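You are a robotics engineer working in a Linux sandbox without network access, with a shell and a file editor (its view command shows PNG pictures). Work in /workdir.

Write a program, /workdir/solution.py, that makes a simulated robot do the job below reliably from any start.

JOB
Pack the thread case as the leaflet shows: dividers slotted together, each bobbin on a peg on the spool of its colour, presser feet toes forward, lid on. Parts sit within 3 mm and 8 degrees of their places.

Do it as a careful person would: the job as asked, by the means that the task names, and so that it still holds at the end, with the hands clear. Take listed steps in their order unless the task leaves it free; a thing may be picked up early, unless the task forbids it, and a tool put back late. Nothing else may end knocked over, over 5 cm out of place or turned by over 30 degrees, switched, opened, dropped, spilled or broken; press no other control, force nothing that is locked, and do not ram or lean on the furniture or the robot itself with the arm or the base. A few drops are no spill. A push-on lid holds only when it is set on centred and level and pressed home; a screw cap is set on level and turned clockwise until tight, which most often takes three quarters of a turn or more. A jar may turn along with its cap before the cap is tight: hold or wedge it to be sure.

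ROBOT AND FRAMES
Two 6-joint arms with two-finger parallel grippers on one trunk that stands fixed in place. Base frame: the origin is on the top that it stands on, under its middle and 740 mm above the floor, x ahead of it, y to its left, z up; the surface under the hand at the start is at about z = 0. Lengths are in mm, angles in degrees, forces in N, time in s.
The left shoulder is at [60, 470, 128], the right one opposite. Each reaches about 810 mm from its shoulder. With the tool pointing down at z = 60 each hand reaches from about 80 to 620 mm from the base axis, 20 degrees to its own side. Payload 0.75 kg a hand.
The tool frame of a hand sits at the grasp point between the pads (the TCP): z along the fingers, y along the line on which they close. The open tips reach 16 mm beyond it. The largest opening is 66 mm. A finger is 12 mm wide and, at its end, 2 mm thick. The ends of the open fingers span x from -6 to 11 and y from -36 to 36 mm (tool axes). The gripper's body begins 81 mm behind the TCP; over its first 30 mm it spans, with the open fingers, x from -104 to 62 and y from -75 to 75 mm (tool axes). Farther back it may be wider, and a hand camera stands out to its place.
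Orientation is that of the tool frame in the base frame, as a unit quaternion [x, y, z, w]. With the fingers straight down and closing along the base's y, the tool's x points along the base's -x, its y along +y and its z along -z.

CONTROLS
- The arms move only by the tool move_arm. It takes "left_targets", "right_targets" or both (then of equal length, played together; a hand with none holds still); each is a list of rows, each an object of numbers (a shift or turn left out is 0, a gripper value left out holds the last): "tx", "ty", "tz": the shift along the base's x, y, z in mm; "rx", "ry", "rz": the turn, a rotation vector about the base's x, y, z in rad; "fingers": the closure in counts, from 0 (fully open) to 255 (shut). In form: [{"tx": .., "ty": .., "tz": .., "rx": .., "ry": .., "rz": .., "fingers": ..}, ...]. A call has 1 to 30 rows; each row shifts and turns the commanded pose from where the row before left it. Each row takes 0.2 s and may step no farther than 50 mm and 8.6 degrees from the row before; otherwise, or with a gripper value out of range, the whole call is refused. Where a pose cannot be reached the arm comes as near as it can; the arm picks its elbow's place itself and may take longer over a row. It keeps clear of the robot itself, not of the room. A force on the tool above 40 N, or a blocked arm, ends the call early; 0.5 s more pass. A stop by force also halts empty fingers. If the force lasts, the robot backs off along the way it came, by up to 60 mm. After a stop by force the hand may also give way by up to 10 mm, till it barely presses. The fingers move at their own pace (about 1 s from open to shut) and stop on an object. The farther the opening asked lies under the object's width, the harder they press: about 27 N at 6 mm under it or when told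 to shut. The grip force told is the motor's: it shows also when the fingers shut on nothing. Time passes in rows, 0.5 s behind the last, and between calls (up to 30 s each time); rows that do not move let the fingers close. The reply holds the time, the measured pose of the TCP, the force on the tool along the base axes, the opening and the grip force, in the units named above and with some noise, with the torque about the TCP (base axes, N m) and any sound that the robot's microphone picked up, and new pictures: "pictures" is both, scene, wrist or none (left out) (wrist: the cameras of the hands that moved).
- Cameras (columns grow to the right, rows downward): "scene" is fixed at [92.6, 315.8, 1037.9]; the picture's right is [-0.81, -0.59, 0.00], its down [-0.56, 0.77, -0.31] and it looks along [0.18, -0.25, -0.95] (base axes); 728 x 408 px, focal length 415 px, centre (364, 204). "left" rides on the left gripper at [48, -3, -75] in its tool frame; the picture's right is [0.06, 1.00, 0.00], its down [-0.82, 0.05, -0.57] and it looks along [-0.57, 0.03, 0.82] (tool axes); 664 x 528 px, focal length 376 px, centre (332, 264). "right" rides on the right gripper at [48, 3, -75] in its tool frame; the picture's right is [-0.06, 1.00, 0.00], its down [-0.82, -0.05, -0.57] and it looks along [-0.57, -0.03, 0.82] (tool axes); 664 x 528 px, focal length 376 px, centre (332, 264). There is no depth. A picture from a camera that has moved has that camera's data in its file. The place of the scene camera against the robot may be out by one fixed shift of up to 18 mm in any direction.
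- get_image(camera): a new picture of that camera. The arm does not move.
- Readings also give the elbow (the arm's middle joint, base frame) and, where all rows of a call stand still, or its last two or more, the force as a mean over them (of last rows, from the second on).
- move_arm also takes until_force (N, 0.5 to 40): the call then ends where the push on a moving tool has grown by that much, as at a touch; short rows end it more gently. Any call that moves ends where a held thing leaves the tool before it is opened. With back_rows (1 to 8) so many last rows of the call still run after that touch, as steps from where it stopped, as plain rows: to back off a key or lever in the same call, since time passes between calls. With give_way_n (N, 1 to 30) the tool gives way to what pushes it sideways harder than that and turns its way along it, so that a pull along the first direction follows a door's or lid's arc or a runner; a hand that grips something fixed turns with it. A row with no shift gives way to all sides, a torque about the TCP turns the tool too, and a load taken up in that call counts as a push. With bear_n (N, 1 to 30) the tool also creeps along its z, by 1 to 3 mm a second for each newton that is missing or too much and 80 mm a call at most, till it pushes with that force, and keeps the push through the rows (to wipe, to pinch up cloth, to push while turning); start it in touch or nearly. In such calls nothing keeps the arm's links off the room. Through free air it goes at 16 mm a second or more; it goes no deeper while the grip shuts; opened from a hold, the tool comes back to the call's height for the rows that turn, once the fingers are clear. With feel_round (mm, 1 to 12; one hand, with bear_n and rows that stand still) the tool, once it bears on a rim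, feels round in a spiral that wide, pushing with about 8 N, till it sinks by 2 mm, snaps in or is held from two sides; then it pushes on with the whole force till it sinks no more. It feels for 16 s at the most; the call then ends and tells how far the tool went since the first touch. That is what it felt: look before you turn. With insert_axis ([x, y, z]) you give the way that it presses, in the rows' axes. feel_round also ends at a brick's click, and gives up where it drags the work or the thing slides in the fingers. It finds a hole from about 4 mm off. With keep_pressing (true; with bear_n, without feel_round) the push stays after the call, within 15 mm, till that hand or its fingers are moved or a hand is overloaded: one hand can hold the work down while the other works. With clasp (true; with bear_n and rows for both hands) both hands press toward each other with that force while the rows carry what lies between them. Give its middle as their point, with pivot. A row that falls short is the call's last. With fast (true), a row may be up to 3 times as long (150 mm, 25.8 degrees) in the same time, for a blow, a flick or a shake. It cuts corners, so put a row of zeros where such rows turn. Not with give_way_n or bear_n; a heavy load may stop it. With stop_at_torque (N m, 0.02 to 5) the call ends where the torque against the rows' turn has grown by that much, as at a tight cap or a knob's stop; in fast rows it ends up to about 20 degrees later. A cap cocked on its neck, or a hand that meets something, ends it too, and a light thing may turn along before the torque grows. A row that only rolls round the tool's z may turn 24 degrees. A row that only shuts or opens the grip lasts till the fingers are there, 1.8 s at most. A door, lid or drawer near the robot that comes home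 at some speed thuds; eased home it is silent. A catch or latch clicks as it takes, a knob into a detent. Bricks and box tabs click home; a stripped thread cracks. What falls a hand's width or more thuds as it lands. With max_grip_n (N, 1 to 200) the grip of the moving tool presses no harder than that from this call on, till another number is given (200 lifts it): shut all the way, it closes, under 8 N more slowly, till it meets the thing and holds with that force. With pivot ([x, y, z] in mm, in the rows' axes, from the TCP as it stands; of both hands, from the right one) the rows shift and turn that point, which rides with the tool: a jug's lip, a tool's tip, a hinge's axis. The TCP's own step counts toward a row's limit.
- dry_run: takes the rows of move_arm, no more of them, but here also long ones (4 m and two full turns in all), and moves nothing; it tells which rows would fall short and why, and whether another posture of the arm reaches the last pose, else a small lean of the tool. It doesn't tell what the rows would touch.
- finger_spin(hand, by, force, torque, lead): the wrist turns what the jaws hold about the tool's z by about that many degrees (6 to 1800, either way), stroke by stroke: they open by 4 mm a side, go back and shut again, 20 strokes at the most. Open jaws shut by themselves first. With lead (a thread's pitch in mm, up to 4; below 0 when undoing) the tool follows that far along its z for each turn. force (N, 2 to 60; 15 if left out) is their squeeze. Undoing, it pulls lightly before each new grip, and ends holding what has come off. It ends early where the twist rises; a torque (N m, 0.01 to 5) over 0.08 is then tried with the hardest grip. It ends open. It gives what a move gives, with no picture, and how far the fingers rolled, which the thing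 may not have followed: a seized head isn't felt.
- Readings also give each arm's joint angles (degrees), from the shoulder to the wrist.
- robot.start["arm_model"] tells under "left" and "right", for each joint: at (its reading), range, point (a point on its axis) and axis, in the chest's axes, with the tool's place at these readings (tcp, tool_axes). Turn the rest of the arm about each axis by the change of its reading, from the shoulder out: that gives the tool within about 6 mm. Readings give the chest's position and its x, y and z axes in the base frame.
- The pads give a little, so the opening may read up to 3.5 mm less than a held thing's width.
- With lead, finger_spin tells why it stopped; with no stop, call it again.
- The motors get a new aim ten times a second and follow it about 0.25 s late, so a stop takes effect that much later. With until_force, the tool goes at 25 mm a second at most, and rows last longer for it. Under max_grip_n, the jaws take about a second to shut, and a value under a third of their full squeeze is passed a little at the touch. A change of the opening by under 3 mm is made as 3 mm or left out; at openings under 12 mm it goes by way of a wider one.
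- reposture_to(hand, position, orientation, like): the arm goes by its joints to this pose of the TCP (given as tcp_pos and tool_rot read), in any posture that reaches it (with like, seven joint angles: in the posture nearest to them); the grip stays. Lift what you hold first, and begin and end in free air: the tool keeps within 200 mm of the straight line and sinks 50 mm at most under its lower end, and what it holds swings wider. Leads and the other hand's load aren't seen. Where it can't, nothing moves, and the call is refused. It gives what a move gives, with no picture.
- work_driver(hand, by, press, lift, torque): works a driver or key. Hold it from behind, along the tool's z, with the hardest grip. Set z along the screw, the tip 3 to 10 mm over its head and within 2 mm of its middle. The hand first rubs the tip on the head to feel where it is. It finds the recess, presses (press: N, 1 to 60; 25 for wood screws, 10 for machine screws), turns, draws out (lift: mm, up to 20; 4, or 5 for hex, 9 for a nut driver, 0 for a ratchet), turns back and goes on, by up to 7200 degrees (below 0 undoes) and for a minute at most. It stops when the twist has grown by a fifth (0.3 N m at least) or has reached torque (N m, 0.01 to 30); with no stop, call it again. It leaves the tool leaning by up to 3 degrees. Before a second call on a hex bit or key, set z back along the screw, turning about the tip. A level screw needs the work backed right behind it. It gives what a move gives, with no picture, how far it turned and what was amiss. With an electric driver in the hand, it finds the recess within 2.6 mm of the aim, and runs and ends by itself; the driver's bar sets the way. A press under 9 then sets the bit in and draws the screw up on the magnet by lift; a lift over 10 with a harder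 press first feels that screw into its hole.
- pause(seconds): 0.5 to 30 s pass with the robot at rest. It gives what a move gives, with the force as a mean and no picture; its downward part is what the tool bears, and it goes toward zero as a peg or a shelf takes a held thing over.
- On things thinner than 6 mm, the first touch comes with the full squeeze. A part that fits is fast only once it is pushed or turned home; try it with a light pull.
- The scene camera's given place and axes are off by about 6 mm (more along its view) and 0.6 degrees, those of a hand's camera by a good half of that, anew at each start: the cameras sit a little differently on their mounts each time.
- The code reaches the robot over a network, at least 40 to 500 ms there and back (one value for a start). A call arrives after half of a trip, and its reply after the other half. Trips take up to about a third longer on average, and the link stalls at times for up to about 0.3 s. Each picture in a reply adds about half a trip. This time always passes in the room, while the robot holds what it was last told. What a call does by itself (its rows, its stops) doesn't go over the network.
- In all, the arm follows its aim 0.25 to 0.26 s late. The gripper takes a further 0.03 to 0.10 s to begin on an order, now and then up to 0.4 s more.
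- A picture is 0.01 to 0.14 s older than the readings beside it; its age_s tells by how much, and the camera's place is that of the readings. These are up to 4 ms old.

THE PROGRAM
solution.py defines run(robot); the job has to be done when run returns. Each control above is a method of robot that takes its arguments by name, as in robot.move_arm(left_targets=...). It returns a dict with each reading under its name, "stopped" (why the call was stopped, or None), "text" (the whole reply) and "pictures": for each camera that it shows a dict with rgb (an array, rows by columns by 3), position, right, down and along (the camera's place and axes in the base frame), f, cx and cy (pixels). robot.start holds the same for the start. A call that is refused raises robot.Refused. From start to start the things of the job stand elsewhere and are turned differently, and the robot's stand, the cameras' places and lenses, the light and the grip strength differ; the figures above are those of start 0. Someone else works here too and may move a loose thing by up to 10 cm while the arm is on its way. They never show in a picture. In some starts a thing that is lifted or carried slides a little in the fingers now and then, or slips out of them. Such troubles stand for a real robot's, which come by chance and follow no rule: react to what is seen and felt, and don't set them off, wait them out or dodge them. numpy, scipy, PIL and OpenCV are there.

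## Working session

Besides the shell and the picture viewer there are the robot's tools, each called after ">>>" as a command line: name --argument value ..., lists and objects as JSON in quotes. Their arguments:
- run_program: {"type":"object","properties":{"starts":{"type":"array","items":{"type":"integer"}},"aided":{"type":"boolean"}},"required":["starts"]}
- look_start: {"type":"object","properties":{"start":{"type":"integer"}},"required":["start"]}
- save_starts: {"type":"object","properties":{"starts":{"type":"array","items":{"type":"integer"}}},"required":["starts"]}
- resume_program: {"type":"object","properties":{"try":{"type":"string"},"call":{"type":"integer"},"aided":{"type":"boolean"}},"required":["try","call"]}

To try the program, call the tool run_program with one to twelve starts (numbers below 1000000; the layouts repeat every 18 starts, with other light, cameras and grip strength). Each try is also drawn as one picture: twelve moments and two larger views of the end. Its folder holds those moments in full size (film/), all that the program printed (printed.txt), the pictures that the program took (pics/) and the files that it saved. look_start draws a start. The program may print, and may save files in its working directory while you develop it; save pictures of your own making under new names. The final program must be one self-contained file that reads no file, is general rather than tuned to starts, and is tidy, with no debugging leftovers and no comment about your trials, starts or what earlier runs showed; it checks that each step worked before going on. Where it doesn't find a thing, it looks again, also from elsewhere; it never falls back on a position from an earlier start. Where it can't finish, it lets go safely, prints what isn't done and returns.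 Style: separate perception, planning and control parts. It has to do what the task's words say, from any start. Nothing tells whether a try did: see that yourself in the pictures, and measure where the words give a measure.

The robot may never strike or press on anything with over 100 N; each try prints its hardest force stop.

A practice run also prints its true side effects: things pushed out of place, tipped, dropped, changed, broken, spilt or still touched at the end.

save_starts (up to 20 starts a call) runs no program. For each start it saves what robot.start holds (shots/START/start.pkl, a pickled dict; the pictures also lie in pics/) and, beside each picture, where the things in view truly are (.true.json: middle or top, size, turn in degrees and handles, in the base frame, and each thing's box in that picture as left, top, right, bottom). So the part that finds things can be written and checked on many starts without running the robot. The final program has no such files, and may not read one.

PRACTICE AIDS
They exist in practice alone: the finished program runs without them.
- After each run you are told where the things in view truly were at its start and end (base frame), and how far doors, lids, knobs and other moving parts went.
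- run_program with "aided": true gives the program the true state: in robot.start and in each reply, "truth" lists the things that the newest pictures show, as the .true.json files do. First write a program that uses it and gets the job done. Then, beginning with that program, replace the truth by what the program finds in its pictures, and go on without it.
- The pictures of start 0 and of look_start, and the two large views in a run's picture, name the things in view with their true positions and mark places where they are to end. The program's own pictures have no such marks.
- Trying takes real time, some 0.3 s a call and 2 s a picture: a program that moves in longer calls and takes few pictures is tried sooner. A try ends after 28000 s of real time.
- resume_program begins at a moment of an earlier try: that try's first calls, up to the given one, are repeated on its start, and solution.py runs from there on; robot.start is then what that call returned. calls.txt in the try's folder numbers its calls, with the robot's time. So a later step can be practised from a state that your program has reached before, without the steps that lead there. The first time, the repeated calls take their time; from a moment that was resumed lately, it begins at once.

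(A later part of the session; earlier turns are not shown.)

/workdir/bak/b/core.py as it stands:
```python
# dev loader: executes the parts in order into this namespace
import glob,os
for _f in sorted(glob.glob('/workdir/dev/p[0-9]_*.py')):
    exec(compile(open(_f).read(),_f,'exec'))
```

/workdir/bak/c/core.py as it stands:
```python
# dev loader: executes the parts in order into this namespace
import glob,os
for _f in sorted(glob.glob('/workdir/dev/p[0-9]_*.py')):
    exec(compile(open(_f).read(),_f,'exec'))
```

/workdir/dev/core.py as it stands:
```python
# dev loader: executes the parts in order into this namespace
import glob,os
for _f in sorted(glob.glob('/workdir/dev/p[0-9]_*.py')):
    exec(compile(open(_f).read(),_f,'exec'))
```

```bash
cd /workdir/dev && cat p7_plan.py p2_parts.py
```

```text
# ============================================================================
# Planning: where a hand fits, how to hold a part, and the way there
# ============================================================================

class Setback(Exception):
    """A step did not work out; the caller looks again and tries anew."""


BITE = np.array([0, 0, 11.0])
WIDEST = 65.9


def heading(position, yaw, pitch):
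    """A tool pose that points down, with the fingers leaning ahead by a pitch."""
    return pose(position, spin(2, yaw) @ spin(1, 180 - pitch))


@functools.lru_cache(None)
def gripper_points(gap):
    """Points on the fingers' ends, and on the rest of the gripper, in the tool frame."""
    fingers = [lattice(((-4.9 - 0.37 * up, 4.9 + 0.2 * up), (gap / 2, gap / 2 + 1.5 + 0.45 * up), (16 - up, 16 - up)), 4 + up / 8)
               for up in range(0, 44, 4)]
    roots = lattice(((-30, 30), (gap / 2, gap / 2 + 25), (-78, -36)), 14)
    boxes = (((-38, 38), (-75, 75), (-115, -78)), ((-104, -38), (-22, 22), (-125, -81)),
             ((36, 66), (-17, 17), (-105, -70)), ((-40, 40), (-40, 40), (-250, -115)))
    fingers = np.vstack(fingers)
    return (np.vstack([fingers, fingers * (1, -1, 1)]),
            np.vstack([roots, roots * (1, -1, 1)] + [lattice(box, 16) for box in boxes]))


@functools.lru_cache(None)
def grasps_of(grip, flips):
    """The tool poses, in a part's frame, that meet a grip."""
    poses = [heading((0, 0, 0), 90 * (1 - grip.axis) + flip, pitch) for flip in flips for pitch in np.arange(-180, 180, 7.5)]
    return np.array([pose(grip.point) @ t @ pose(-BITE) for t in poses])


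class Relief:
    """How high things stand over each millimetre of the table, widened by several margins."""

    MARGINS = (0.6, 2, 4, 8, 16)
    CORNER, SIZE = np.array([-200, -800]), np.array([1100, 1600])

    def __init__(self, bodies):
        solids = sorted((apply(t, solid) for shape, t in bodies for solid in shape.solids), key=lambda solid: solid[:, 2].max())
        self.maps = np.zeros((len(self.MARGINS), *self.SIZE[::-1]), np.uint16)
        for layer, margin in zip(self.maps, self.MARGINS):
            layer[:] = 5 * margin
            for solid in solids:
                outline = cv2.convexHull(np.round((solid[:, :2] - self.CORNER) * 16).astype(np.int32))
                height = int(10 * (solid[:, 2].max() + 0.6 * margin))
                cv2.fillConvexPoly(layer, outline, height, shift=4)
                cv2.polylines(layer, [outline], True, height, max(int(2 * margin - 1), 1), shift=4)

    def room(self, poses, points):
        """For each pose, how many of the margins the points keep."""
        placed = points.astype(np.float32) @ poses[:, :3, :3].transpose(0, 2, 1).astype(np.float32)
        placed += (poses[:, None, :3, 3] - np.r_[self.CORNER - 0.5, 0]).astype(np.float32)
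        x, y = (np.clip(placed[..., i].astype(np.int32), 0, self.SIZE[i] - 1) for i in (0, 1))
        cells, heights = y * self.SIZE[0] + x, 10 * placed[..., 2]
        kept, left = np.zeros(len(poses), int), np.arange(len(poses))
        for layer in self.maps:
            left = left[(heights[left] > layer.ravel()[cells[left]]).all(1)]
            kept[left] += 1
        return kept


class Place:
    """Where a part is to rest: a pose in a parent, and the heights over it at which the part enters a close fit."""

    def __init__(self, parent, local, lips=(), skyline=0):
        self.parent, self.local, self.lips, self.depth = parent, local, lips, max(lips, default=0)
        self.hover = max(self.depth + 25, 45, skyline + 8 - self.pose[2, 3])

    @property
    def pose(self):
        return self.parent.pose @ self.local


class Hold:
    """A way to take a part to a place: the hand, the grip, and the tool's pose in the part."""

    def __init__(self, cost, hand, grip, grasp, place):
        self.cost, self.hand, self.grip, self.grasp, self.place = cost, hand, grip, grasp, place


class Planner:
    FINGER_COSTS = np.array([3, 1, 0.3, 0, 0])
    BODY_COSTS = np.array([np.inf, np.inf, np.inf, 4, 0.8, 0])
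    TRAVEL_HEIGHT, RELAY_COST = 110, 9

    def __init__(self, world):
        self.world = world

    def relief(self, but=None):
        return Relief([(thing.kind.shape, thing.pose) for thing in self.world.known() if thing.rides_on_table() and thing is not but])

    @staticmethod
    def strain(hand, tools, bend=15):
        """How awkward each tool pose is for an arm; infinite where it cannot be reached."""
        q = hand.tool.angles(tools)
        lean = np.degrees(np.arccos(np.clip(-tools[..., 2, 2], -1, 1)))
        excess = np.stack([lean / 30, (61 - q[..., 2]) / 18, (q[..., 2] - 150) / 10, (np.abs(q[..., 3]) - 60) / 60,
                           (35 - q[..., 4]) / 15, (q[..., 4] - 110) / 10, (np.abs(q[..., 5]) - 145) / 15])
        return np.where(hand.linkage.allows(q, bend) & (lean < 72), (np.maximum(excess, 0) ** 2).sum(0), np.inf)

    def stances(self, hand, relief, tools, gap, rise, graze=np.inf):
        """The cost of coming straight down on each tool pose; without a relief, for the arm alone."""
        cost = np.full(tools.shape[:-2], np.inf)
        down = tools[..., 2, 2] < -0.3
        cost[down] = np.maximum(self.strain(hand, tools[down]), 0.7 * self.strain(hand, raised(tools[down], rise), 10))
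        if relief is not None:
            for points, costs in zip(gripper_points(round(min(gap, WIDEST))), (np.r_[graze, self.FINGER_COSTS], self.BODY_COSTS)):
                usable = np.isfinite(cost)
                cost[usable] += costs[relief.room(tools[usable], points)]
        return cost

    def options(self, kind, t, hands, relief, spread, rise):
        """For a part at a pose: the costs of all grasps (by the part's turn and the grasp) for each hand and grip."""
        flips = (0,) if kind.shape.round else (0, 180)
        return {(hand, grip): self.stances(hand, relief, t @ kind.turns[:, None] @ grasps_of(grip, flips), grip.width + spread, rise)
                for hand in hands for grip in kind.grips}

    @staticmethod
    def join(kind, takes, leaves, place):
        """The cheapest hold that is among the options at both ends."""
        totals = {key: takes[key].min(0) + leaves[key].min(0) + key[1].cost for key in takes}
        hand, grip = key = min(totals, key=lambda key: totals[key].min())
        best = totals[key].argmin()
        grasp = grasps_of(grip, (0,) if kind.shape.round else (0, 180))[best]
        return Hold(totals[key][best], hand, grip, kind.turns[takes[key][:, best].argmin()] @ grasp, place)

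    def direct(self, thing, place, hands):
        kind, relief = thing.kind, self.relief(thing)
        takes = self.options(kind, thing.pose, hands, relief, kind.spread, 30)
        return self.join(kind, takes, self.options(kind, place.pose, hands, relief, 5, place.hover), place)

    def free_spots(self, relief, radius):
        """Bare spots of the table between the arms, those that both reach best first."""
        bare = (relief.maps[0, ::10, ::10] < 10).astype(np.uint8)
        room = 10 * cv2.distanceTransform(bare, cv2.DIST_L2, 5)[::3, ::3]
        spots = np.stack(np.meshgrid(*(np.arange(0, size, 30) for size in Relief.SIZE)), -1) + Relief.CORNER
        x, y = np.moveaxis(spots, -1, 0)
        merit = np.minimum(room - radius, 45) * 3 - np.hypot(x - 60, np.abs(y) + 470)
        usable = (room > radius + 14) & (x > 40) & (x < 520) & (np.abs(y) < 340)
        return spots[usable][np.argsort(-merit[usable])]

    def stopovers(self, thing, relief, lying):
        """Places on the table where a part may be set down on its way."""
        kind, spots = thing.kind, []
        for spot in self.free_spots(relief, np.linalg.norm(kind.shape.hull[:, :2], axis=1).max()):
            if all(np.linalg.norm(spot - other) > 55 for other in spots):
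                spots.append(spot)
        poses = [standing(*spot, 0, yaw) @ rest for spot in spots[:14] for rest in kind.rests[:1 + 3 * lying]
                 for yaw in ([0] if kind.shape.round and tilt_of(rest) < 1 else range(0, 360, 30))]
        return [Place(self.world.table, t) for t in poses]

    def transfer(self, thing, place):
        """The hold that takes a part to its place or, if there is no good one, to a stopover."""
        hands, kind, relief = self.world.hands, thing.kind, self.relief(thing)
        takes = self.options(kind, thing.pose, hands, relief, kind.spread, 30)
        leaves = self.options(kind, place.pose, hands, relief, 5, place.hover)
        best = self.join(kind, takes, leaves, place)
        if best.cost < self.RELAY_COST + 3:
            return best

        def via(stop, among):
            there = self.options(kind, stop.pose, hands, among, kind.spread, 30)
            first = self.join(kind, takes, there, stop)
            first.cost += self.join(kind, there, leaves, place).cost + self.RELAY_COST
            return first

        stops = self.stopovers(thing, relief, tilt_of(thing.pose) > 30)
        rough = sorted((via(stop, None) for stop in stops), key=lambda hold: hold.cost)
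        best = min([best] + [via(hold.place, relief) for hold in rough[:12]], key=lambda hold: hold.cost)
        if not np.isfinite(best.cost):
            raise Setback(f'no way to take the {thing.name} to its place')
        return best

    def turn_at(self, hand, place, relief=None):
        """The cost of setting the held part down at a place, and its best turn there."""
        kind = hand.held.kind
        tools = place.pose @ kind.turns @ inverse(hand.held.local)
        costs = self.stances(hand, relief or self.relief(), tools, hand.gap + 5, place.hover, graze=10)
        costs = costs + np.nan_to_num(np.abs(hand.tool.angles(tools) - hand.tool.q)[:, 5]) / 500
        return costs.min(), kind.turns[costs.argmin()]

    def refuge(self, hand):
        """The best place on the table for the held part, upright if that can be."""
        relief = self.relief()
        places = self.stopovers(hand.held, relief, True)
        costs = [self.turn_at(hand, place, relief)[0] + 20 * (tilt_of(place.local) > 1) for place in places]
        if not np.isfinite(costs).any():
            raise Setback(f'there is no place to set the {hand.held.name} down')
        return places[np.argmin(costs)]

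    def lookout(self, hand, tool):
        """A tool pose above and behind another, from which the open hand sees what is there."""
        tools = np.array([raised(tool, up) @ pose((0, 0, -back)) for up, back in ((25, 50), (45, 30), (15, 75), (60, 60), (35, 15), (90, 90))])
        return tools[np.argmin(self.stances(hand, self.relief(), tools, WIDEST, 0) + 0.7 * np.arange(len(tools)))]

    def vantage(self, hand, point, distance, wish):
        """The cost of the best tool pose from which the camera sees a point clear of the fingers, and that pose."""
        ahead = hand.camera.local[:3, 3] + distance * np.array([-np.sin(0.3), 0, np.cos(0.3)])
        tools = np.array([heading(point, yaw, pitch) @ pose(-ahead) for yaw in range(0, 360, 15) for pitch in range(-15, 60, 15)])
        costs = self.stances(hand, self.relief(), tools, WIDEST, 0) + wish(tools)
        costs = costs + np.nan_to_num(np.abs(hand.tool.angles(tools) - hand.tool.q).max(1)) / 150
        return costs.min(), tools[costs.argmin()]

    def route(self, hand, goal, gap):
        """Joint readings for the way up, across and down to a tool pose."""
        relief, start = self.relief(), hand.tool.pose
        points = [cloud for width in {gap, hand.gap} for cloud in gripper_points(round(width))]
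        points = np.vstack(points + ([apply(hand.held.local, hand.held.kind.skin)] if hand.held else []))
        lowest = [apply(t, points)[:, 2].min() for t in (start, goal)]
        near = np.linalg.norm(apply(start, points) - apply(goal, points), axis=1).max() < 110
        for level in [0] * int(near) + list(self.TRAVEL_HEIGHT + np.array([0, 25, 60, 110, 170])):
            ends = [hand.linkage.pulled_in(raised(t, level - low)) if low < level else t for t, low in zip((start, goal), lowest)]
            a, b = hand.tool.angles(ends[0]) if lowest[0] < level else hand.tool.q, hand.tool.angles(ends[1])
            if hand.linkage.allows(b, 6) and np.isfinite(a).all():
                across = np.array([hand.tool.pose_at(q) for q in np.linspace(a, b, int(np.abs(a - b).max() / 2) + 3)])
                room = relief.room(across, points)
                if room.min() >= min(4, room[0], room[-1]) and room[1:].min() >= 2:
                    return (hand.line(start, ends[0], 40) if lowest[0] < level else []) + [b] + \
                        (hand.line(ends[1], goal, 30) if lowest[1] < level else [])
        raise Setback(f'no clear way for the {hand.side} hand')


# ============================================================================
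# The parts of the kit (mm; each frame has its origin under the part's middle)
# ============================================================================

TABLE, PLASTER, PAPER, INK = (165, 158, 138), (165, 161, 150), (218, 212, 196), (132, 125, 110)
WHITE, STEEL, BLACK, GOLD = (207, 204, 192), (192, 187, 174), (48, 48, 46), (172, 128, 45)
RED, TEAL, PURPLE = (162, 45, 47), (44, 124, 116), (108, 65, 128)
YELLOW, BLUE, MIRROR, GLASS = (207, 189, 124), (66, 88, 128), (205, 204, 198), (140, 140, 123)
BEECH, OAK, WALNUT, FELT = (165, 137, 97), (143, 116, 82), (90, 67, 50), (58, 64, 59)

FLOOR, LEDGE, BAY, ROW, WALL = 6.0, 22.0, 67.0, 31.0, 33.5


def darker(colour, share):
    return tuple(np.multiply(colour, share))


def case_shape():
    """The label is on the front wall, at -y."""
    boxes = [((-99.5, 99.5), (-60.5, 60.5), (0, FLOOR + 1), FELT), ((-36, 36), (-69, -68.5), (4, 20), WHITE)]
    for s in (-1, 1):
        for x, y, z in ((107.5, 68.5, (0, LEDGE)), (103.5, 64.5, (LEDGE, 29.5))):
            boxes += [((-x, x), (s * 60.5, s * y), z, WALNUT), ((s * 99.5, s * x), (-60.5, 60.5), z, WALNUT)]
        for rib in np.array([(-6, -2.9), (2.9, 6)]):
            boxes.append(((s * 99.5, s * 94.7), rib, (FLOOR, 28.5), WALNUT))
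            boxes += [(rib + x, (s * 60.5, s * 55.7), (FLOOR, 28.5), WALNUT) for x in (-WALL, WALL)]
    return Shape(boxes)


def leaflet_shape():
    """The leaning board with its pictures; it faces -y."""
    slant = pose(rotation=spin(0, -30))
    boxes = [((-218, 218), (0, 3), (z, z + 40), PAPER, slant) for z in range(0, 320, 40)]
    boxes.append(((-218, 218), (3, 170), (0, 1), darker(PAPER, 0.7)))
    prints = [((-188, -118), (210, 242), FELT), ((-65, 12), (32, 72), darker(INK, 0.7)), ((73, 180), (20, 88), darker(INK, 0.8))]
    prints += [((x - 34, x + 34), (210, 240), INK) for x in (-52, 48, 150)]
    prints += [((x - 33, x + 33), (117, 147), INK) for x in (-153, -52, 48, 150)]
    return Shape(boxes + [(x, (-0.1, 0), z, colour, slant) for x, z, colour in prints])


def rack_shape():
    spans = ((-54, -42.6), (-37.4, -2.6), (2.6, 37.4), (42.6, 54))
    return Shape([((-60, 60), (-56, 56), (0, 10), darker(OAK, 0.75))]
                 + [((x - 6.8, x + 6.8), y, (10, 17.7), darker(OAK, 0.85)) for x in (-42, 42) for y in spans])


def divider_shape(half, notches, side):
    """A plate with chamfered notches in its upper (side 1) or lower (side -1) half."""
    ends = np.r_[-half, np.add.outer(notches, (-2.6, 2.6)).ravel(), half]
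    inward = np.r_[0, np.tile((-1.5, 1.5), len(notches)), 0]
    back, root, neck, mouth = 12 + side * np.array([-12, -0.5, 10.5, 12])
    boxes = [((-half, half), (-2, 2), (back, root), BEECH)]
    boxes += [(x, (-2, 2), z, BEECH) for xs, z in ((ends, (root, neck)), (ends + inward, (neck, mouth))) for x in xs.reshape(-1, 2)]
    return Shape(boxes + [((-1.06, 1.06), (-2, 2), (-1.06, 1.06), BEECH, pose((x, 0, neck), spin(1, 45))) for x in (ends + inward)[1:-1]])


def spool_shape(colour):
    return Shape(cones=[(0, 2, 21.9, 21.9, darker(WHITE, 0.7)), (2, 51, 21.4, 21.4, colour), (51, 56, 21.4, 17.9, colour),
                        (56, 57.95, 13.95, 13.95, WHITE), (57.95, 58, 4.7, 4.7, darker(WHITE, 0.33))])


def peg_shape():
    return Shape(cones=[(0, 2.5, 2.6, 3.5, WHITE), (2.5, 16.1, 3.5, 3.5, WHITE), (16.1, 24.3, 10.5, 10.5, WHITE),
                        (24.3, 36, 2.6, 2.6, WHITE), (36, 38, 2.6, 1.6, WHITE)])


def bobbin_shape(colour):
    return Shape(cones=[(0, 1, 12.5, 12.5, colour), (1, 10, 11.2, 11.2, colour), (10, 10.95, 12.5, 12.5, colour),
                        (10.95, 11, 3, 3, darker(colour, 0.4))])


def oil_shape():
    return Shape(cones=[(0, 46, 20.8, 20.8, YELLOW), (46, 50.5, 20.8, 18.6, YELLOW), (50.5, 55.4, 18.6, 9.4, YELLOW),
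                        (55.4, 63.7, 9.5, 9.5, WHITE), (63.7, 78, 4.3, 2, RED)])


def tin_shape():
    return Shape(cones=[(0, 35.7, 22.8, 22.8, BLUE), (35.7, 45, 23.1, 23.1, MIRROR)])


def block_shape():
    boxes = [((-29.5, 29.5), (-23, 23), (0, 28.2), OAK), ((-26, 26), (-19, 19), (28.2, 28.3), darker(OAK, 0.66))]
    for s in (-1, 1):
        boxes.append(((-29.5, 29.5), (s * 18.9, s * 23), (28.2, 38), OAK))
        boxes += [((s * a, s * b), (-18.9, 18.9), (28.2, 38), OAK) for a, b in ((6.9, 12.1), (25.9, 29.5))]
    return Shape(boxes)


def foot_shape(colour):
    """The toes point along -y."""
    boxes = [((-6, 6), (-1, 18), (0, 3.8), colour), ((-3.85, 3.85), (0, 10.8), (3.8, 23.5), colour)]
    boxes += [((-3.85, 3.85), y, (23.5, 38), colour) for y in ((0, 3.2), (7.6, 10.8))]
    for x in ((-6, -1.1), (1.1, 6)):
        boxes += [(x, (-11, -1), (0, 3.8), colour), (x, (-8, 0), (0, 3.8), colour, pose((0, -11, 0), spin(0, -28)))]
    return Shape(boxes)


class Grip:
    """Where the pads press on a part, along which of its axes they close, and how wide it is there."""

    def __init__(self, point, axis, width, cost=0.0):
        self.point, self.axis, self.width, self.cost = np.array(point, float), axis, width, cost


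class Kind:
    """A sort of part: its shape, its symmetry, the ways it can lie and the ways to hold it."""

    def __init__(self, shape, folds=1, tumbles=(), grips=(), force=15.0, lips=(), spread=12.0, mass=0.0):
        self.shape, self.grips, self.force, self.lips, self.spread = shape, grips, force, lips, spread
        self.turns = np.array([standing(0, 0, 0, yaw) for yaw in np.arange(0, 360, 15 if shape.round else 360 / folds)])
        self.mark, self.loads, self.rests, self.mass = shape, [[]], [np.eye(4)], mass
        for axis, angle in tumbles:
            turn = spin(axis, angle)
            self.rests.append(pose(np.r_[-(turn @ shape.middle)[:2], -(shape.hull @ turn[2]).min()], turn))
        low, high = shape.hull.min(0), shape.hull.max(0)
        self.sole = np.array([low, (*high[:2], 0)]) * (not shape.round)
        self.skin = lattice(np.c_[low, high], 15) if shape.radius > 50 else shape.hull


def divider_kind(shape, offsets, lips):
    grips = [Grip((s * x, 0, 14), 1, 4, x / 40) for x in offsets for s in ((-1, 1) if x else (1,))]
    return Kind(shape, 2, [(0, 90), (0, 180)], grips, force=27, lips=lips)


def spool_kind(colour):
    return Kind(spool_shape(colour), 1, [(1, 90), (1, 180)], [Grip((0, 0, 38), 1, 43.5), Grip((0, 0, 46), 1, 43.5, 0.6)])


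def bobbin_kind(colour):
    return Kind(bobbin_shape(colour), 1, [(1, 90)], [Grip((0, 0, 4), 1, 25), Grip((0, 0, 6.5), 1, 25, 0.5)], lips=[14])


def foot_kind(colour):
    grips = [Grip((0, 5.4, z), axis, width, cost) for z, cost in ((20, 0), (27, 0.3), (33, 0.8))
             for axis, width in ((0, 7.7), (1, 10.8))]
    return Kind(foot_shape(colour), 1, [(1, 93), (1, -93), (0, -101), (0, 119)], grips, lips=[10])


POLE = Kind(Shape(cones=[(0, 8, 52, 52, BLACK), (8, 600, 34, 34, BLACK)]))
ARM_BASE = Kind(Shape(cones=[(0, 22, 108, 108, BLACK), (22, 170, 86, 86, BLACK)]))
BACK_WALL = Kind(Shape([((x, x + 200), (186, 260), (0, 600), PLASTER) for x in range(-800, 800, 200)]))
CASE = Kind(case_shape())
LEAFLET = Kind(leaflet_shape())
RACK = Kind(rack_shape(), 2)
BOBBIN_STRIP = Kind(Shape([((-83, 83), (-25.5, 25.5), (0, 16), darker(OAK, 0.93))]), 2)
PEG_STRIP = Kind(Shape([((-82.5, 82.5), (-25.5, 25.5), (0, 26), OAK)]), 2)
LONG_DIVIDER = divider_kind(divider_shape(98.5, (-WALL, WALL), 1), (0, 18, 55, 78), [23])
SHORT_DIVIDER = divider_kind(divider_shape(59.5, (0,), -1), (16, 25, 42), [23, 11.5])
SPOOLS = {'red': spool_kind(RED), 'teal': spool_kind(TEAL), 'purple': spool_kind(PURPLE)}
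BOBBINS = {'red': bobbin_kind(RED), 'teal': bobbin_kind(TEAL), 'purple': bobbin_kind(PURPLE)}
FEET = {'gold': foot_kind(GOLD), 'white': foot_kind(STEEL), 'black': foot_kind(BLACK)}
PEG = Kind(peg_shape(), 1, [(1, 66), (1, 90), (1, 120)], [Grip((0, 0, 23.7), 1, 21)], lips=[16])
OIL = Kind(oil_shape(), 1, [(1, 90)], [Grip((0, 0, 35), 1, 42), Grip((0, 0, 41), 1, 42, 0.6)], force=10)
TIN = Kind(tin_shape(), 1, [(1, 90), (1, 180)], [Grip((0, 0, 32), 1, 46), Grip((0, 0, 39), 1, 46, 0.6)])
BLOCK = Kind(block_shape(), 2, [(0, 90), (1, 90), (0, 180)],
             [Grip((0, 0, 31), 1, 46), Grip((0, 0, 31), 0, 59, 0.4), Grip((0, 0, 34), 0, 59, 0.8)], force=20, lips=[23])
HANDLE = ((-36, 36), (-7.8, 7.8), (73, 97.7), BLACK)
LID = Kind(Shape([((-107.8, 107.8), (-68.6, 68.6), (0, 73), GLASS), HANDLE]), 2, (), [Grip((0, 0, 83), 1, 16)], force=27, lips=[7.5], mass=0.55)
LID.mark = Shape([HANDLE])

RACK_SLOTS = [standing(0, y, 10) for y in (-40, 0, 40)]
BOBBIN_POSTS = [standing(x, 0, 24) for x in (-58, 0, 58)]
RACK.loads = [[(kind.shape, slot) for kind, slot in zip((SHORT_DIVIDER, SHORT_DIVIDER, LONG_DIVIDER), RACK_SLOTS)]]
BOBBIN_STRIP.loads = [[(kind.shape, BOBBIN_POSTS[i - first]) for i, kind in enumerate(BOBBINS.values())] for first in range(3)]
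SEATS = [(RACK, RACK_SLOTS, (LONG_DIVIDER, SHORT_DIVIDER)),
         (BOBBIN_STRIP, BOBBIN_POSTS, tuple(BOBBINS.values())),
         (PEG_STRIP, [standing(x, 0, 10) for x in (-56, 0, 56)], (PEG,))]
```

```bash
cd /workdir/dev && cat x_rec.py; cat lg; cat show.py; cat ed.py; cat build.py; ls ../runs/019_start43 | head -30
```

```text
# ---- development only: records every reply and logs the steps, so that a try can be replayed offline
import pickle as _pk, traceback as _tb, time as _time, re as _re, builtins as _bi
np.set_printoptions(suppress=True,linewidth=200,precision=1)
class _Rec:
    def __init__(s,robot):
        s.r=robot; s.start=robot.start; s.Refused=robot.Refused; s.live=type(robot).__name__!='Player'; s.n=0; s.pics=0
        s.log=open('log.txt' if s.live or 'sim_' in _os.getcwd() else '/tmp/replay_log.txt','w'); s.f=None; s.ovl=s.live and open('ovl.pkl','wb'); s.put('start',{},robot.start)
    def put(s,name,kw,rep):
        s.last=rep; s.pics+=bool(rep.get('pictures'))
        if not s.live: return
        if s.n%100==0: s.f=open('rec%02d.pkl'%(s.n//100),'wb')
        d=dict(rep); d['pictures']={k:{**p,'rgb':cv2.imencode('.png',np.ascontiguousarray(p['rgb']),[cv2.IMWRITE_PNG_COMPRESSION,1])[1]} for k,p in (rep.get('pictures') or {}).items()}
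        _pk.dump((name,kw,d),s.f); s.f.flush()
    def __getattr__(s,name):
        f=getattr(s.r,name)
        def call(**kw):
            rep=f(**kw); s.n+=1; s.put(name,kw,rep)
            if rep.get('stopped'): _log('STOPPED',rep['stopped'])
            for l in rep['text'].splitlines():
                if _re.search('sound|heard|thud|click',l) and not _re.search(': *none',l,_re.I): _log('SOUND',l[:150])
            return rep
        return call
def _log(*a): _bi.print(REC.n,*a,file=REC.log,flush=True)
def print(*a): _log('!!',*a); _bi.print(REC.n,*a)
def _f(v): return '['+' '.join('%.1f'%x for x in v)+']'
def _wrap(cls,name,after=None,before=None):
    f=getattr(cls,name)
    def g(self,*a,**k):
        b=before(self,*a,**k) if before else None
        r=f(self,*a,**k)
        if after: after(self,r,b,*a,**k)
        return r
    setattr(cls,name,g)
def _m0(W,v,th,*a,**k): W.last=None; W.vote=''; return W.belief.guess(v.camera,th)[0]
def _m1(W,r,b,v,th,loose=False,wary=False):
    if loose or wary or th.kind is CASE:
        d=inverse(b)@W.belief.guess(v.camera,th)[0]; l=W.last
        _log('   m',th.name,r,'%.2f %.2f w%.0f%s%s'%(l[0],l[1],l[2],(' SHIFT '+W.vote)*bool(l[3]),' far%.2f'%l[4] if l[4] else '') if l else '-',_f(step_of(d)) if r else '')
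        t=inverse(v.camera.pose)@th.pose; P=visible_edges(v,th.kind.shape,t,W.bodies(v.camera,th),W.table_in(v)[:3,2],600)[0]
        if REC.live: _pk.dump((REC.n,th.name,v.project(apply(t,P)).astype('f4'),v.project(apply(t,th.kind.shape.hull)).astype('f4')),REC.ovl); REC.ovl.flush()
_wrap(World,'measure',_m1,_m0)
def _truth(th):
    nm={'case':'thread case','peg':'bobbin peg'}.get(th.name,th.name.replace(' foot',' presser foot') if th.name.endswith('foot') else th.name)
    c=[np.array(t['centre']) for t in REC.last.get('truth') or [] if t['name']==nm]; m=apply(th.pose,th.kind.shape.middle)
    return min((x-m for x in c),key=np.linalg.norm) if c else None
def _wb(H,r,b,v,hand,pl,wary):
    if isinstance(pl.parent,Thing):
        a,c=_truth(hand.held),_truth(pl.parent)
        if a is not None and c is not None: _log('   true-est',_f(a-c))
_wrap(Handler,'watch_both',_wb)
_wrap(Hand,'wiggle',lambda h,r,b,seat,top,bottom,w:_log('   wiggle miss',_f((h.held.pose-raised(seat,bottom))[:3,3]),'F',_f(REC.last[h.side+'_ft_force'])))
def _named():
    d={k:v for k,v in globals().items() if isinstance(v,Kind) or isinstance(v,type) and v.__module__==Kind.__module__}
    for n in ('SPOOLS','BOBBINS','FEET'): d.update({n+c:k for c,k in globals()[n].items()})
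    d['robot']=REC; return d
def _save(J,th,pl):
    ids={id(v):k for k,v in _named().items()}
    class P(_pk.Pickler):
        def persistent_id(s,o): return ids.get(id(o))
    J.world.found=None
    for h in J.hands: h.picture=None
    _log('BRING',th.name,'clock',REC.last.get('clock'),'cpu %d real %d'%(_time.process_time(),_time.time()-_T0))
    if REC.live:
        with open('ck%03d.pkl'%REC.n,'wb') as f: P(f).dump(J)
def _load(path):
    d=_named()
    class U(_pk.Unpickler):
        def persistent_load(s,k): return d[k]
    return U(open(path,'rb')).load()
_wrap(Job,'bring',None,_save)
def _off(th): o=inverse(th.place.pose)@th.pose; return _f(np.r_[apply(o-np.eye(4),(0,0,th.kind.shape.middle[2])),tilt_of(o),wrap(yaw_of(o),360/len(th.kind.turns))*(not th.kind.shape.round)])
_wrap(Job,'inspect',lambda J,r,b:[_log('INSPECT',t.name,_off(t),J.in_place(t)) for t in J.world.things if t.place])
import os as _os
_ONLY={}; _bring=Job.bring
def _b2(J,th,pl):
    if _re.search(_ONLY.get(_os.getcwd().split('start')[-1],''),th.name): return _bring(J,th,pl)
    th.place=pl
Job.bring=_b2
_RESUME=None; _T0=_time.time()
_wrap(World,'find',lambda W,r,b,th,views,*a,**k:_log('find',th.name,len(views),'%.2f'%r,[(round(float(s.score),2),*s.pose[:2,3].round().astype(int).tolist(),round(tilt_of(s.pose))) for s in W.found[:1 if r>.75 else 3]]))
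_wrap(Handler,'pick',lambda H,r,b,th,h:_log(' picked gap %.1f'%h.hand.gap,_f(step_of(h.grasp@th.local))),
      lambda H,th,h:_log('PICK',th.name,h.hand.side,'cost %.1f'%h.cost,_f(th.pose[:3,3]),'grip',_f(h.grip.point),h.grip.axis,'lean %.0f'%(180-tilt_of(th.pose@h.grasp)),'to',getattr(h.place.parent,'name','table')))
_wrap(Handler,'put',lambda H,r,th,hand,pl:_log(' put off',_f(np.r_[(inverse(pl.pose)@th.pose)[:3,3],tilt_of(inverse(pl.pose)@th.pose),wrap(yaw_of(inverse(pl.pose)@th.pose),360/len(th.kind.turns))])),lambda H,hand,pl:hand.held)
def _g1(h,r,b,goal,*a,**k):
    if k.get('free') is False: _log('   g miss',_f((h.tool.pose-goal)[:3,3]),'F',_f(REC.last[h.side+'_ft_force']))
_wrap(Hand,'glide',_g1)
_wrap(Hand,'settle',lambda h,r,n,goal,P,*w:_log('   settle',REC.n-n,*[_f(x) for x in apply(h.tool.pose-goal,P)]),lambda h,*a:REC.n)
def run(robot):
    global REC,JOB
    REC=_Rec(robot)
    try:
        if _RESUME: JOB=_load(_RESUME); Job.survey=lambda s:None
        else: JOB=Job(REC)
        JOB.run()
    except EOFError: raise
    except Exception: print(' | '.join(l.strip() for l in _tb.format_exc().splitlines() if l.strip(' ^~'))[-(330 if 'Setback' not in _tb.format_exc() else 70):])
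    _log('SCALES',*{'%s %.1f'%(t.name.split()[-1],t.scale.excess) for t in JOB.world.things if t.handled or t.kind is CASE})
    print('pics',REC.pics,'cpu %.0f'%_time.process_time(),'real %d'%(_time.time()-_T0))
#!/bin/bash
# lg RUN from to [grep -v pattern]
awk -v a=$2 -v b=$3 '$1>=a && $1<=b' /workdir/runs/$1/log.txt | grep -Ev "${4:-BRING}" | sed 's/  */ /g; s/-0\.0/0/g; s/\b0\.0/0/g; s/\b0\./\./g; s/ True//' | cut -c1-140
# show.py RUN scale n[:name] ...  : pictures of those calls with the fitted edges (name: zoom on that thing)
from replay import *
run=sys.argv[1]; k=float(sys.argv[2]); p=Player(run); O=[]; f=open(f'/workdir/runs/{run}/ovl.pkl','rb'); ims=[]
try:
    while 1: O.append(pickle.load(f))
except EOFError: pass
for a in sys.argv[3:]:
    n,_,name=a.partition(':'); n=int(n); d=p.get(n); im=(255*(pic(d)['rgb']/255.)**.75).astype(np.uint8); mine=[o for o in O if o[0]==n]
    box=np.array([0,0,im.shape[1],im.shape[0]],float); kk=k
    if name:
        h=[o[3] for o in mine if name in o[1]][0]; c=(h.min(0)+h.max(0))/2; r=np.ptp(h,axis=0).max()*.9; box=np.r_[c-r*1.26,c+r*1.26]; box[1],box[3]=c[1]-r,c[1]+r; kk=k*528/(2*r)
    im=cv2.warpAffine(im,np.array([[kk,0,-box[0]*kk],[0,kk,-box[1]*kk]],float),(int((box[2]-box[0])*kk),int((box[3]-box[1])*kk)),flags=cv2.INTER_CUBIC if kk>1 else cv2.INTER_LINEAR)
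    for i,o in enumerate(mine):
        for q in (o[2]-box[:2])*kk: cv2.circle(im,(int(q[0]*16),int(q[1]*16)),8,[(0,255,255),(255,255,0),(255,0,255),(0,255,0)][i%4],-1,cv2.LINE_AA,4)
    ims.append(im if 'scene' in d['pictures'] else np.ascontiguousarray(im[::-1,::-1]))
montage(ims,min(len(ims),max(1,int(2000/(664*k)))),'/workdir/v/a.png',sys.argv[3:])
def sub(f,a,b,n=1):
    s=open(f).read(); assert s.count(a)>=1,(f,a); assert n==0 or s.count(a)==n,(f,a,s.count(a)); open(f,'w').write(s.replace(a,b))
# usage: build.py [tail ...]  -> writes ../solution.py (parts + optional dev tails)
import glob,sys
src=''.join(open(f).read() for f in sorted(glob.glob('/workdir/dev/p[0-9]_*.py')))
for t in sys.argv[1:2]: src+='\n\n'+open(f'/workdir/dev/{t}.py').read()
only=dict(a.split('=') for a in sys.argv if '=' in a); sys.argv=[a for a in sys.argv if '=' not in a]
if only: src+='_ONLY=%r\n'%only
if len(sys.argv)>2: src+='_RESUME=%r\n'%('/workdir/runs/%s/ck%03d.pkl'%(sys.argv[2],int(sys.argv[3])))
compile(src,'solution.py','exec')
open('/workdir/solution.py','w').write(src); print(len(src.splitlines()),'lines')
calls.txt
ck021.pkl
ck052.pkl
ck069.pkl
ck083.pkl
ck096.pkl
ck116.pkl
ck128.pkl
ck143.pkl
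ck158.pkl
ck173.pkl
ck189.pkl
ck204.pkl
ck237.pkl
ck254.pkl
ck268.pkl
ck290.pkl
ck308.pkl
ck324.pkl
ck342.pkl
ck344.pkl
ck370.pkl
film
film.png
log.txt
ovl.pkl
pics
printed.txt
rec00.pkl
rec01.pkl
```

View /workdir/runs/019_start43/film.png

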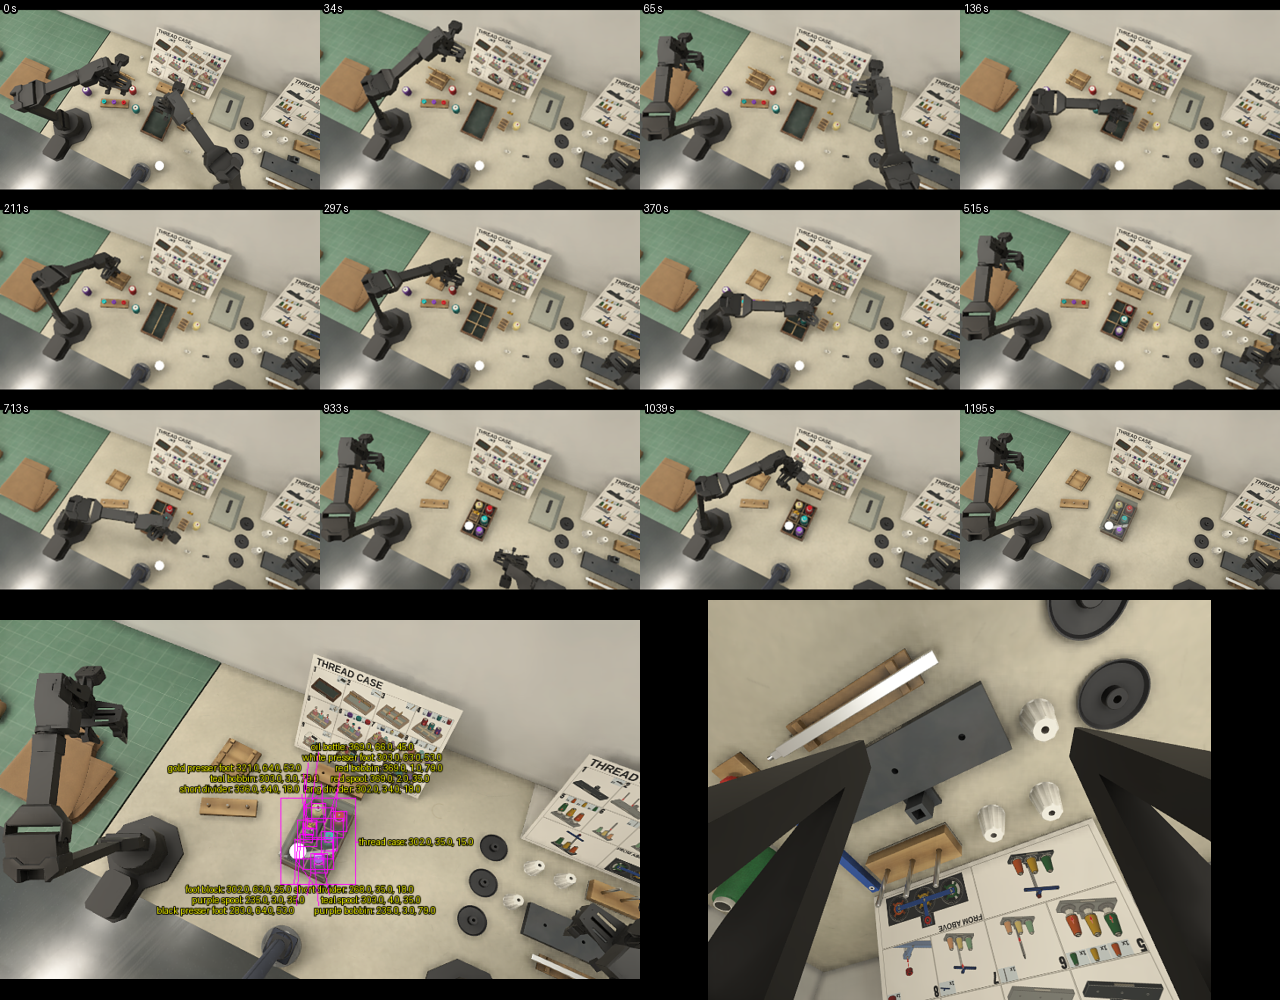

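```bash
cd /workdir/dev && for r in 41 43 45 47; do echo == $r; grep -E '!!|INSPECT|SCALES|SOUND|STOPPED' ../runs/019_start$r/log.txt | sed 's/-0\.0/0/g; s/\b0\./\./g; s/INSPECT/I/' | cut -c1-200; done
```

```text
== 41
68 !! the short divider does not go home
216 !! the purple bobbin does not go home
226 !! the purple bobbin is not where it was
330 !! the gold foot is not where it was
363 !! the black foot is not where it was
368 I red spool [-.3 -.1 1.1 .9 0] True
368 I teal spool [-.2 .2 -.9 1.2 0] True
368 I purple spool [-1.3 -2.6 1.2 .3 0] False
368 I foot block [1.7 .8 .0 .1 .7] True
368 I oil bottle [.1 -.2 .2 .1 .0] True
368 I pin tin [-.2 0 .1 .3 0] True
368 I long divider [.3 .6 .1 .6 0] True
368 I short divider [.7 -.1 .1 .2 .0] True
368 I short divider [.3 .4 .2 .8 .1] True
368 I red bobbin [0 -.6 .0 .3 .0] True
368 I teal bobbin [.2 -.2 -.1 .1 .0] True
368 I purple bobbin [.3 .1 .0 .0 0] True
368 I peg [-.6 -.2 -.4 .5 0] True
368 I peg [.6 -.1 -.1 .3 .0] True
368 I peg [-.1 .2 -.2 2.8 0] True
368 I gold foot [.9 -.4 0 .1 -.2] True
368 I white foot [.4 -.3 -.1 .3 .2] True
368 I black foot [-.2 .7 -.1 .2 -.4] True
402 SCALES bottle .1 case -.3 divider .6 tin -.3 spool .4 divider .8 bobbin 1.2 foot -.9 peg -1.7 lid -1.1 block -.2
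402 !! pics 146 cpu 354 real 2019
== 43
41 !! the long divider does not go home
98 !! the teal spool is not where it was
224 !! the purple bobbin does not go home
342 I red spool [-.4 1.7 .5 1.2 0] True
342 I teal spool [0 .2 1.0 1.5 0] True
342 I purple spool [-.5 2.0 .6 1.7 0] True
342 I foot block [-2.4 -1.4 .1 .0 -.5] False
342 I oil bottle [-.3 -.6 .2 .0 0] True
342 I pin tin [-1.6 .2 .1 .8 .0] True
342 I long divider [.2 1.6 .1 4.6 -.1] True
342 I short divider [.1 -.5 .1 .3 -.2] True
342 I short divider [.4 .6 .0 .4 0] True
342 I red bobbin [.4 -.6 .1 .6 .0] False
342 I teal bobbin [.3 -.6 .1 .1 .0] True
342 I purple bobbin [-.2 -.1 .0 .1 .0] True
342 I peg [.3 .2 .1 .1 0] True
342 I peg [-.7 .9 .6 1.9 0] True
342 I peg [-.8 -.1 .1 .4 .0] False
342 I gold foot [-.2 -.5 -.1 .2 -.5] True
342 I white foot [0 -.5 -.1 .2 .2] True
342 I black foot [-.2 -.1 0 .1 .9] True
351 STOPPED stopped in row 3 (left hand): the held thing left the tool; the commanded pose is now the measured one
351 !! the left arm stopped: stopped in row 3 (left hand): the held thing left the tool; the commanded pose is now the measured one
388 SCALES divider .1 bobbin .7 bottle .5 spool .8 lid -.8 divider -.2 foot -1.1 peg -.6 block 0 tin -.6 case -.2
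388 !! pics 133 cpu 289 real 2213
== 45
268 !! the oil bottle does not go home
364 I red spool [1.6 -.6 1.9 .2 0] False
364 I teal spool [-.1 .9 1.1 .6 .0] True
364 I purple spool [.6 -.5 .4 .4 .0] True
364 I foot block [.8 -.2 .0 .0 .2] True
364 I oil bottle [-.1 .3 .2 .1 0] True
364 I pin tin [.7 .2 .1 .7 .0] True
364 I long divider [-.4 .2 .3 .9 -.1] True
364 I short divider [.0 -.2 .1 .2 0] True
364 I short divider [.2 .6 .0 .1 -.1] True
364 I red bobbin [.5 -.1 .1 .0 0] True
364 I teal bobbin [.7 -.2 .1 .2 .0] True
364 I purple bobbin [.3 -.3 .1 .3 .0] True
364 I peg [.6 .2 .1 .3 .0] True
364 I peg [.3 .3 0 .3 .0] True
364 I peg [.0 .3 -.9 .9 0] True
364 I gold foot [.7 -.6 -.1 .2 .1] True
364 I white foot [.6 .6 -.1 .1 .6] True
364 I black foot [-.8 .9 -.1 1.2 .6] True
381 !! the red spool does not go home
412 SCALES tin .0 lid -1.2 bobbin .1 peg -.5 bottle -.2 spool .3 foot -1.0 case -.2 divider .2 block -.1
412 !! pics 132 cpu 272 real 1930
== 47
330 !! the black foot does not go home
347 !! the black foot does not go home
363 !! the black foot does not go home
393 I red spool [1.1 .4 1.6 .5 .0] True
393 I teal spool [-.1 .1 1.6 .9 0] True
393 I purple spool [-.6 -.9 1.2 1.5 0] True
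393 I foot block [3.2 3.8 .2 .2 .1] False
393 I oil bottle [-.2 .3 .2 .1 .0] True
393 I pin tin [-.1 .1 .2 .4 0] True
393 I long divider [.5 -.1 .2 2.6 .1] True
393 I short divider [.1 .4 .1 .3 -.1] True
393 I short divider [.4 .1 .7 5.1 .0] False
393 I red bobbin [.2 -.6 0 .1 .0] True
393 I teal bobbin [-.4 .0 .0 .2 0] True
393 I purple bobbin [.3 .5 .1 .0 0] True
393 I peg [.0 -.4 -.1 .0 .0] True
393 I peg [.0 -.7 .0 .1 0] True
393 I peg [.1 -.6 0 .2 .0] True
393 I gold foot [-.6 -.4 -.1 .1 .3] True
393 I white foot [.5 -.3 -.1 .1 .5] True
393 I black foot [.2 .2 0 .1 -.1] True
393 !! no way to take the short divider to its place
393 !! no way to take the short divider to its place
393 !! no way to take the short divider to its place
393 !! no way to take the short divider to its place
393 !! no way to take the short divider to its place
393 !! no way to take the short divider to its place
393 !! no way to take the short divider to its place
393 !! no way to take the short divider to its place
393 !! no way to take the short divider to its place
393 !! no way to take the short divider to its place
393 !!  | <run_path>.Setback: the short divider could not be put in its place
393 SCALES tin -.6 bobbin .9 foot -1.2 peg -.6 divider .3 bottle -.5 divider .1 case -.2 spool .1 block .1
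393 !! pics 137 cpu 315 real 2208
```

```bash
cd /workdir/runs/019_start47 && ls | grep -v '^ck' ; ls film; ls pics | head -5; ls pics | wc -l; tail -3 calls.txt; cat printed.txt | tail -5; du -sh /workdir/runs; df -h /workdir | tail -1; cd ../../dev; cat replay.py
```

```text
calls.txt
film
film.png
log.txt
ovl.pkl
pics
printed.txt
rec00.pkl
rec01.pkl
rec02.pkl
rec03.pkl
solution.py
00_0s.png
01_24s.png
02_93s.png
03_119s.png
04_183s.png
05_236s.png
06_327s.png
07_406s.png
08_558s.png
09_694s.png
10_912s.png
11_990s.png
000_left.json
000_left.png
000_right.json
000_right.png
000_scene.json
278
391 975.2 s move_arm
392 981.5 s move_arm
393 989.4 s move_arm
393 no way to take the short divider to its place
393 no way to take the short divider to its place
393 no way to take the short divider to its place
393  | <run_path>.Setback: the short divider could not be put in its place
393 pics 137 cpu 315 real 2208
2.0G	/workdir/runs
/dev/vda        252G  5.5G   76G   7% /
from core import *
import pickle,time,sys
from mont import *
np.set_printoptions(suppress=True,linewidth=200,precision=2)
RUNS=('007_start0','008_start1','008_start3','008_start6','008_start10','008_start11','008_start13')
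class Fake: pass
def setup(run):
    st,LOG,MV=load(run); r=Fake(); r.start=st; B=Belief(); H={s:Hand(r,s,B) for s in ('left','right')}; W=World(B,list(H.values()))
    for h in H.values(): B.moved(h.tool,h.tool.angles(pose((250,h.sign*560,280),spin(2,h.sign*25)@spin(1,180))))
    return W,H,LOG
def hview(W,H,e):
    h=H[e['side']]; W.belief.moved(h.tool,e['q']); h.gap=e['gap']; h.picture=e['picture']
    return W.kept(W.hand_view(h))
def overlay(W,v,things=None,k=1,box=None):
    im=(255*(np.clip(v.rgb,0,255)/255)**.8).astype(np.uint8); pts=[]
    for th in things or W.known():
        t=inverse(v.camera.pose)@th.pose
        if v.shows(apply(t,th.kind.shape.hull)).any():
            P,*_=visible_edges(v,th.kind.shape,t,W.bodies(v.camera,th),W.table_in(v)[:3,2],most=700); pts.append(v.project(apply(t,P)))
    if box=='auto':
        th=things[0]; m=apply(inverse(v.camera.pose)@th.pose,th.kind.shape.middle); c=v.project(m); h=th.kind.shape.radius/m[2]*v.f*1.2; k=k/(2*h); box=(c[0]-h,c[1]-h,c[0]+h,c[1]+h)
    if box is None: box=(0,0,im.shape[1],im.shape[0])
    M=np.array([[k,0,-box[0]*k],[0,k,-box[1]*k]],float)
    im=cv2.warpAffine(im,M,(int(round((box[2]-box[0])*k)),int(round((box[3]-box[1])*k))),flags=cv2.INTER_CUBIC)
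    for p in (np.vstack(pts+[np.zeros((0,2))])-box[:2])*k: cv2.circle(im,(int(p[0]*16),int(p[1]*16)),8,(0,255,255),-1,cv2.LINE_AA,4)
    return im if v.camera is W.overhead else np.ascontiguousarray(im[::-1,::-1])
KINDS={'thread case':CASE,'long divider':LONG_DIVIDER,'short divider':SHORT_DIVIDER,'bobbin peg':PEG,'foot block':BLOCK,'oil bottle':OIL,'pin tin':TIN,
 **{c+' spool':k for c,k in SPOOLS.items()},**{c+' bobbin':k for c,k in BOBBINS.items()},**{c+' presser foot':k for c,k in FEET.items()}}
class Player:
    Refused=RuntimeError
    def __init__(s,run):
        s.L=[]
        for name in sorted(glob.glob(f'/workdir/runs/{run}/rec*.pkl')):
            f=open(name,'rb')
            try:
                while 1: s.L.append(pickle.load(f))
            except EOFError: pass
        s.n=0; s.start=s.get(0)
    def get(s,i):
        d=dict(s.L[i][2]); d['pictures']={k:{**p,'rgb':cv2.imdecode(p['rgb'],1)} for k,p in d['pictures'].items()}; s.last=d; return d
    def __getattr__(s,name):
        if name.startswith('_'): raise AttributeError(name)
        def call(**kw):
            s.n+=1
            if s.n>=len(s.L) or s.L[s.n][0]!=name: raise EOFError(f'replay diverged at {s.n} {name}')
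            return s.get(s.n)
        return call
SURVEYS=[f'011_start{n}' for n in (18,19,21,23,28,29,30,31)]
```

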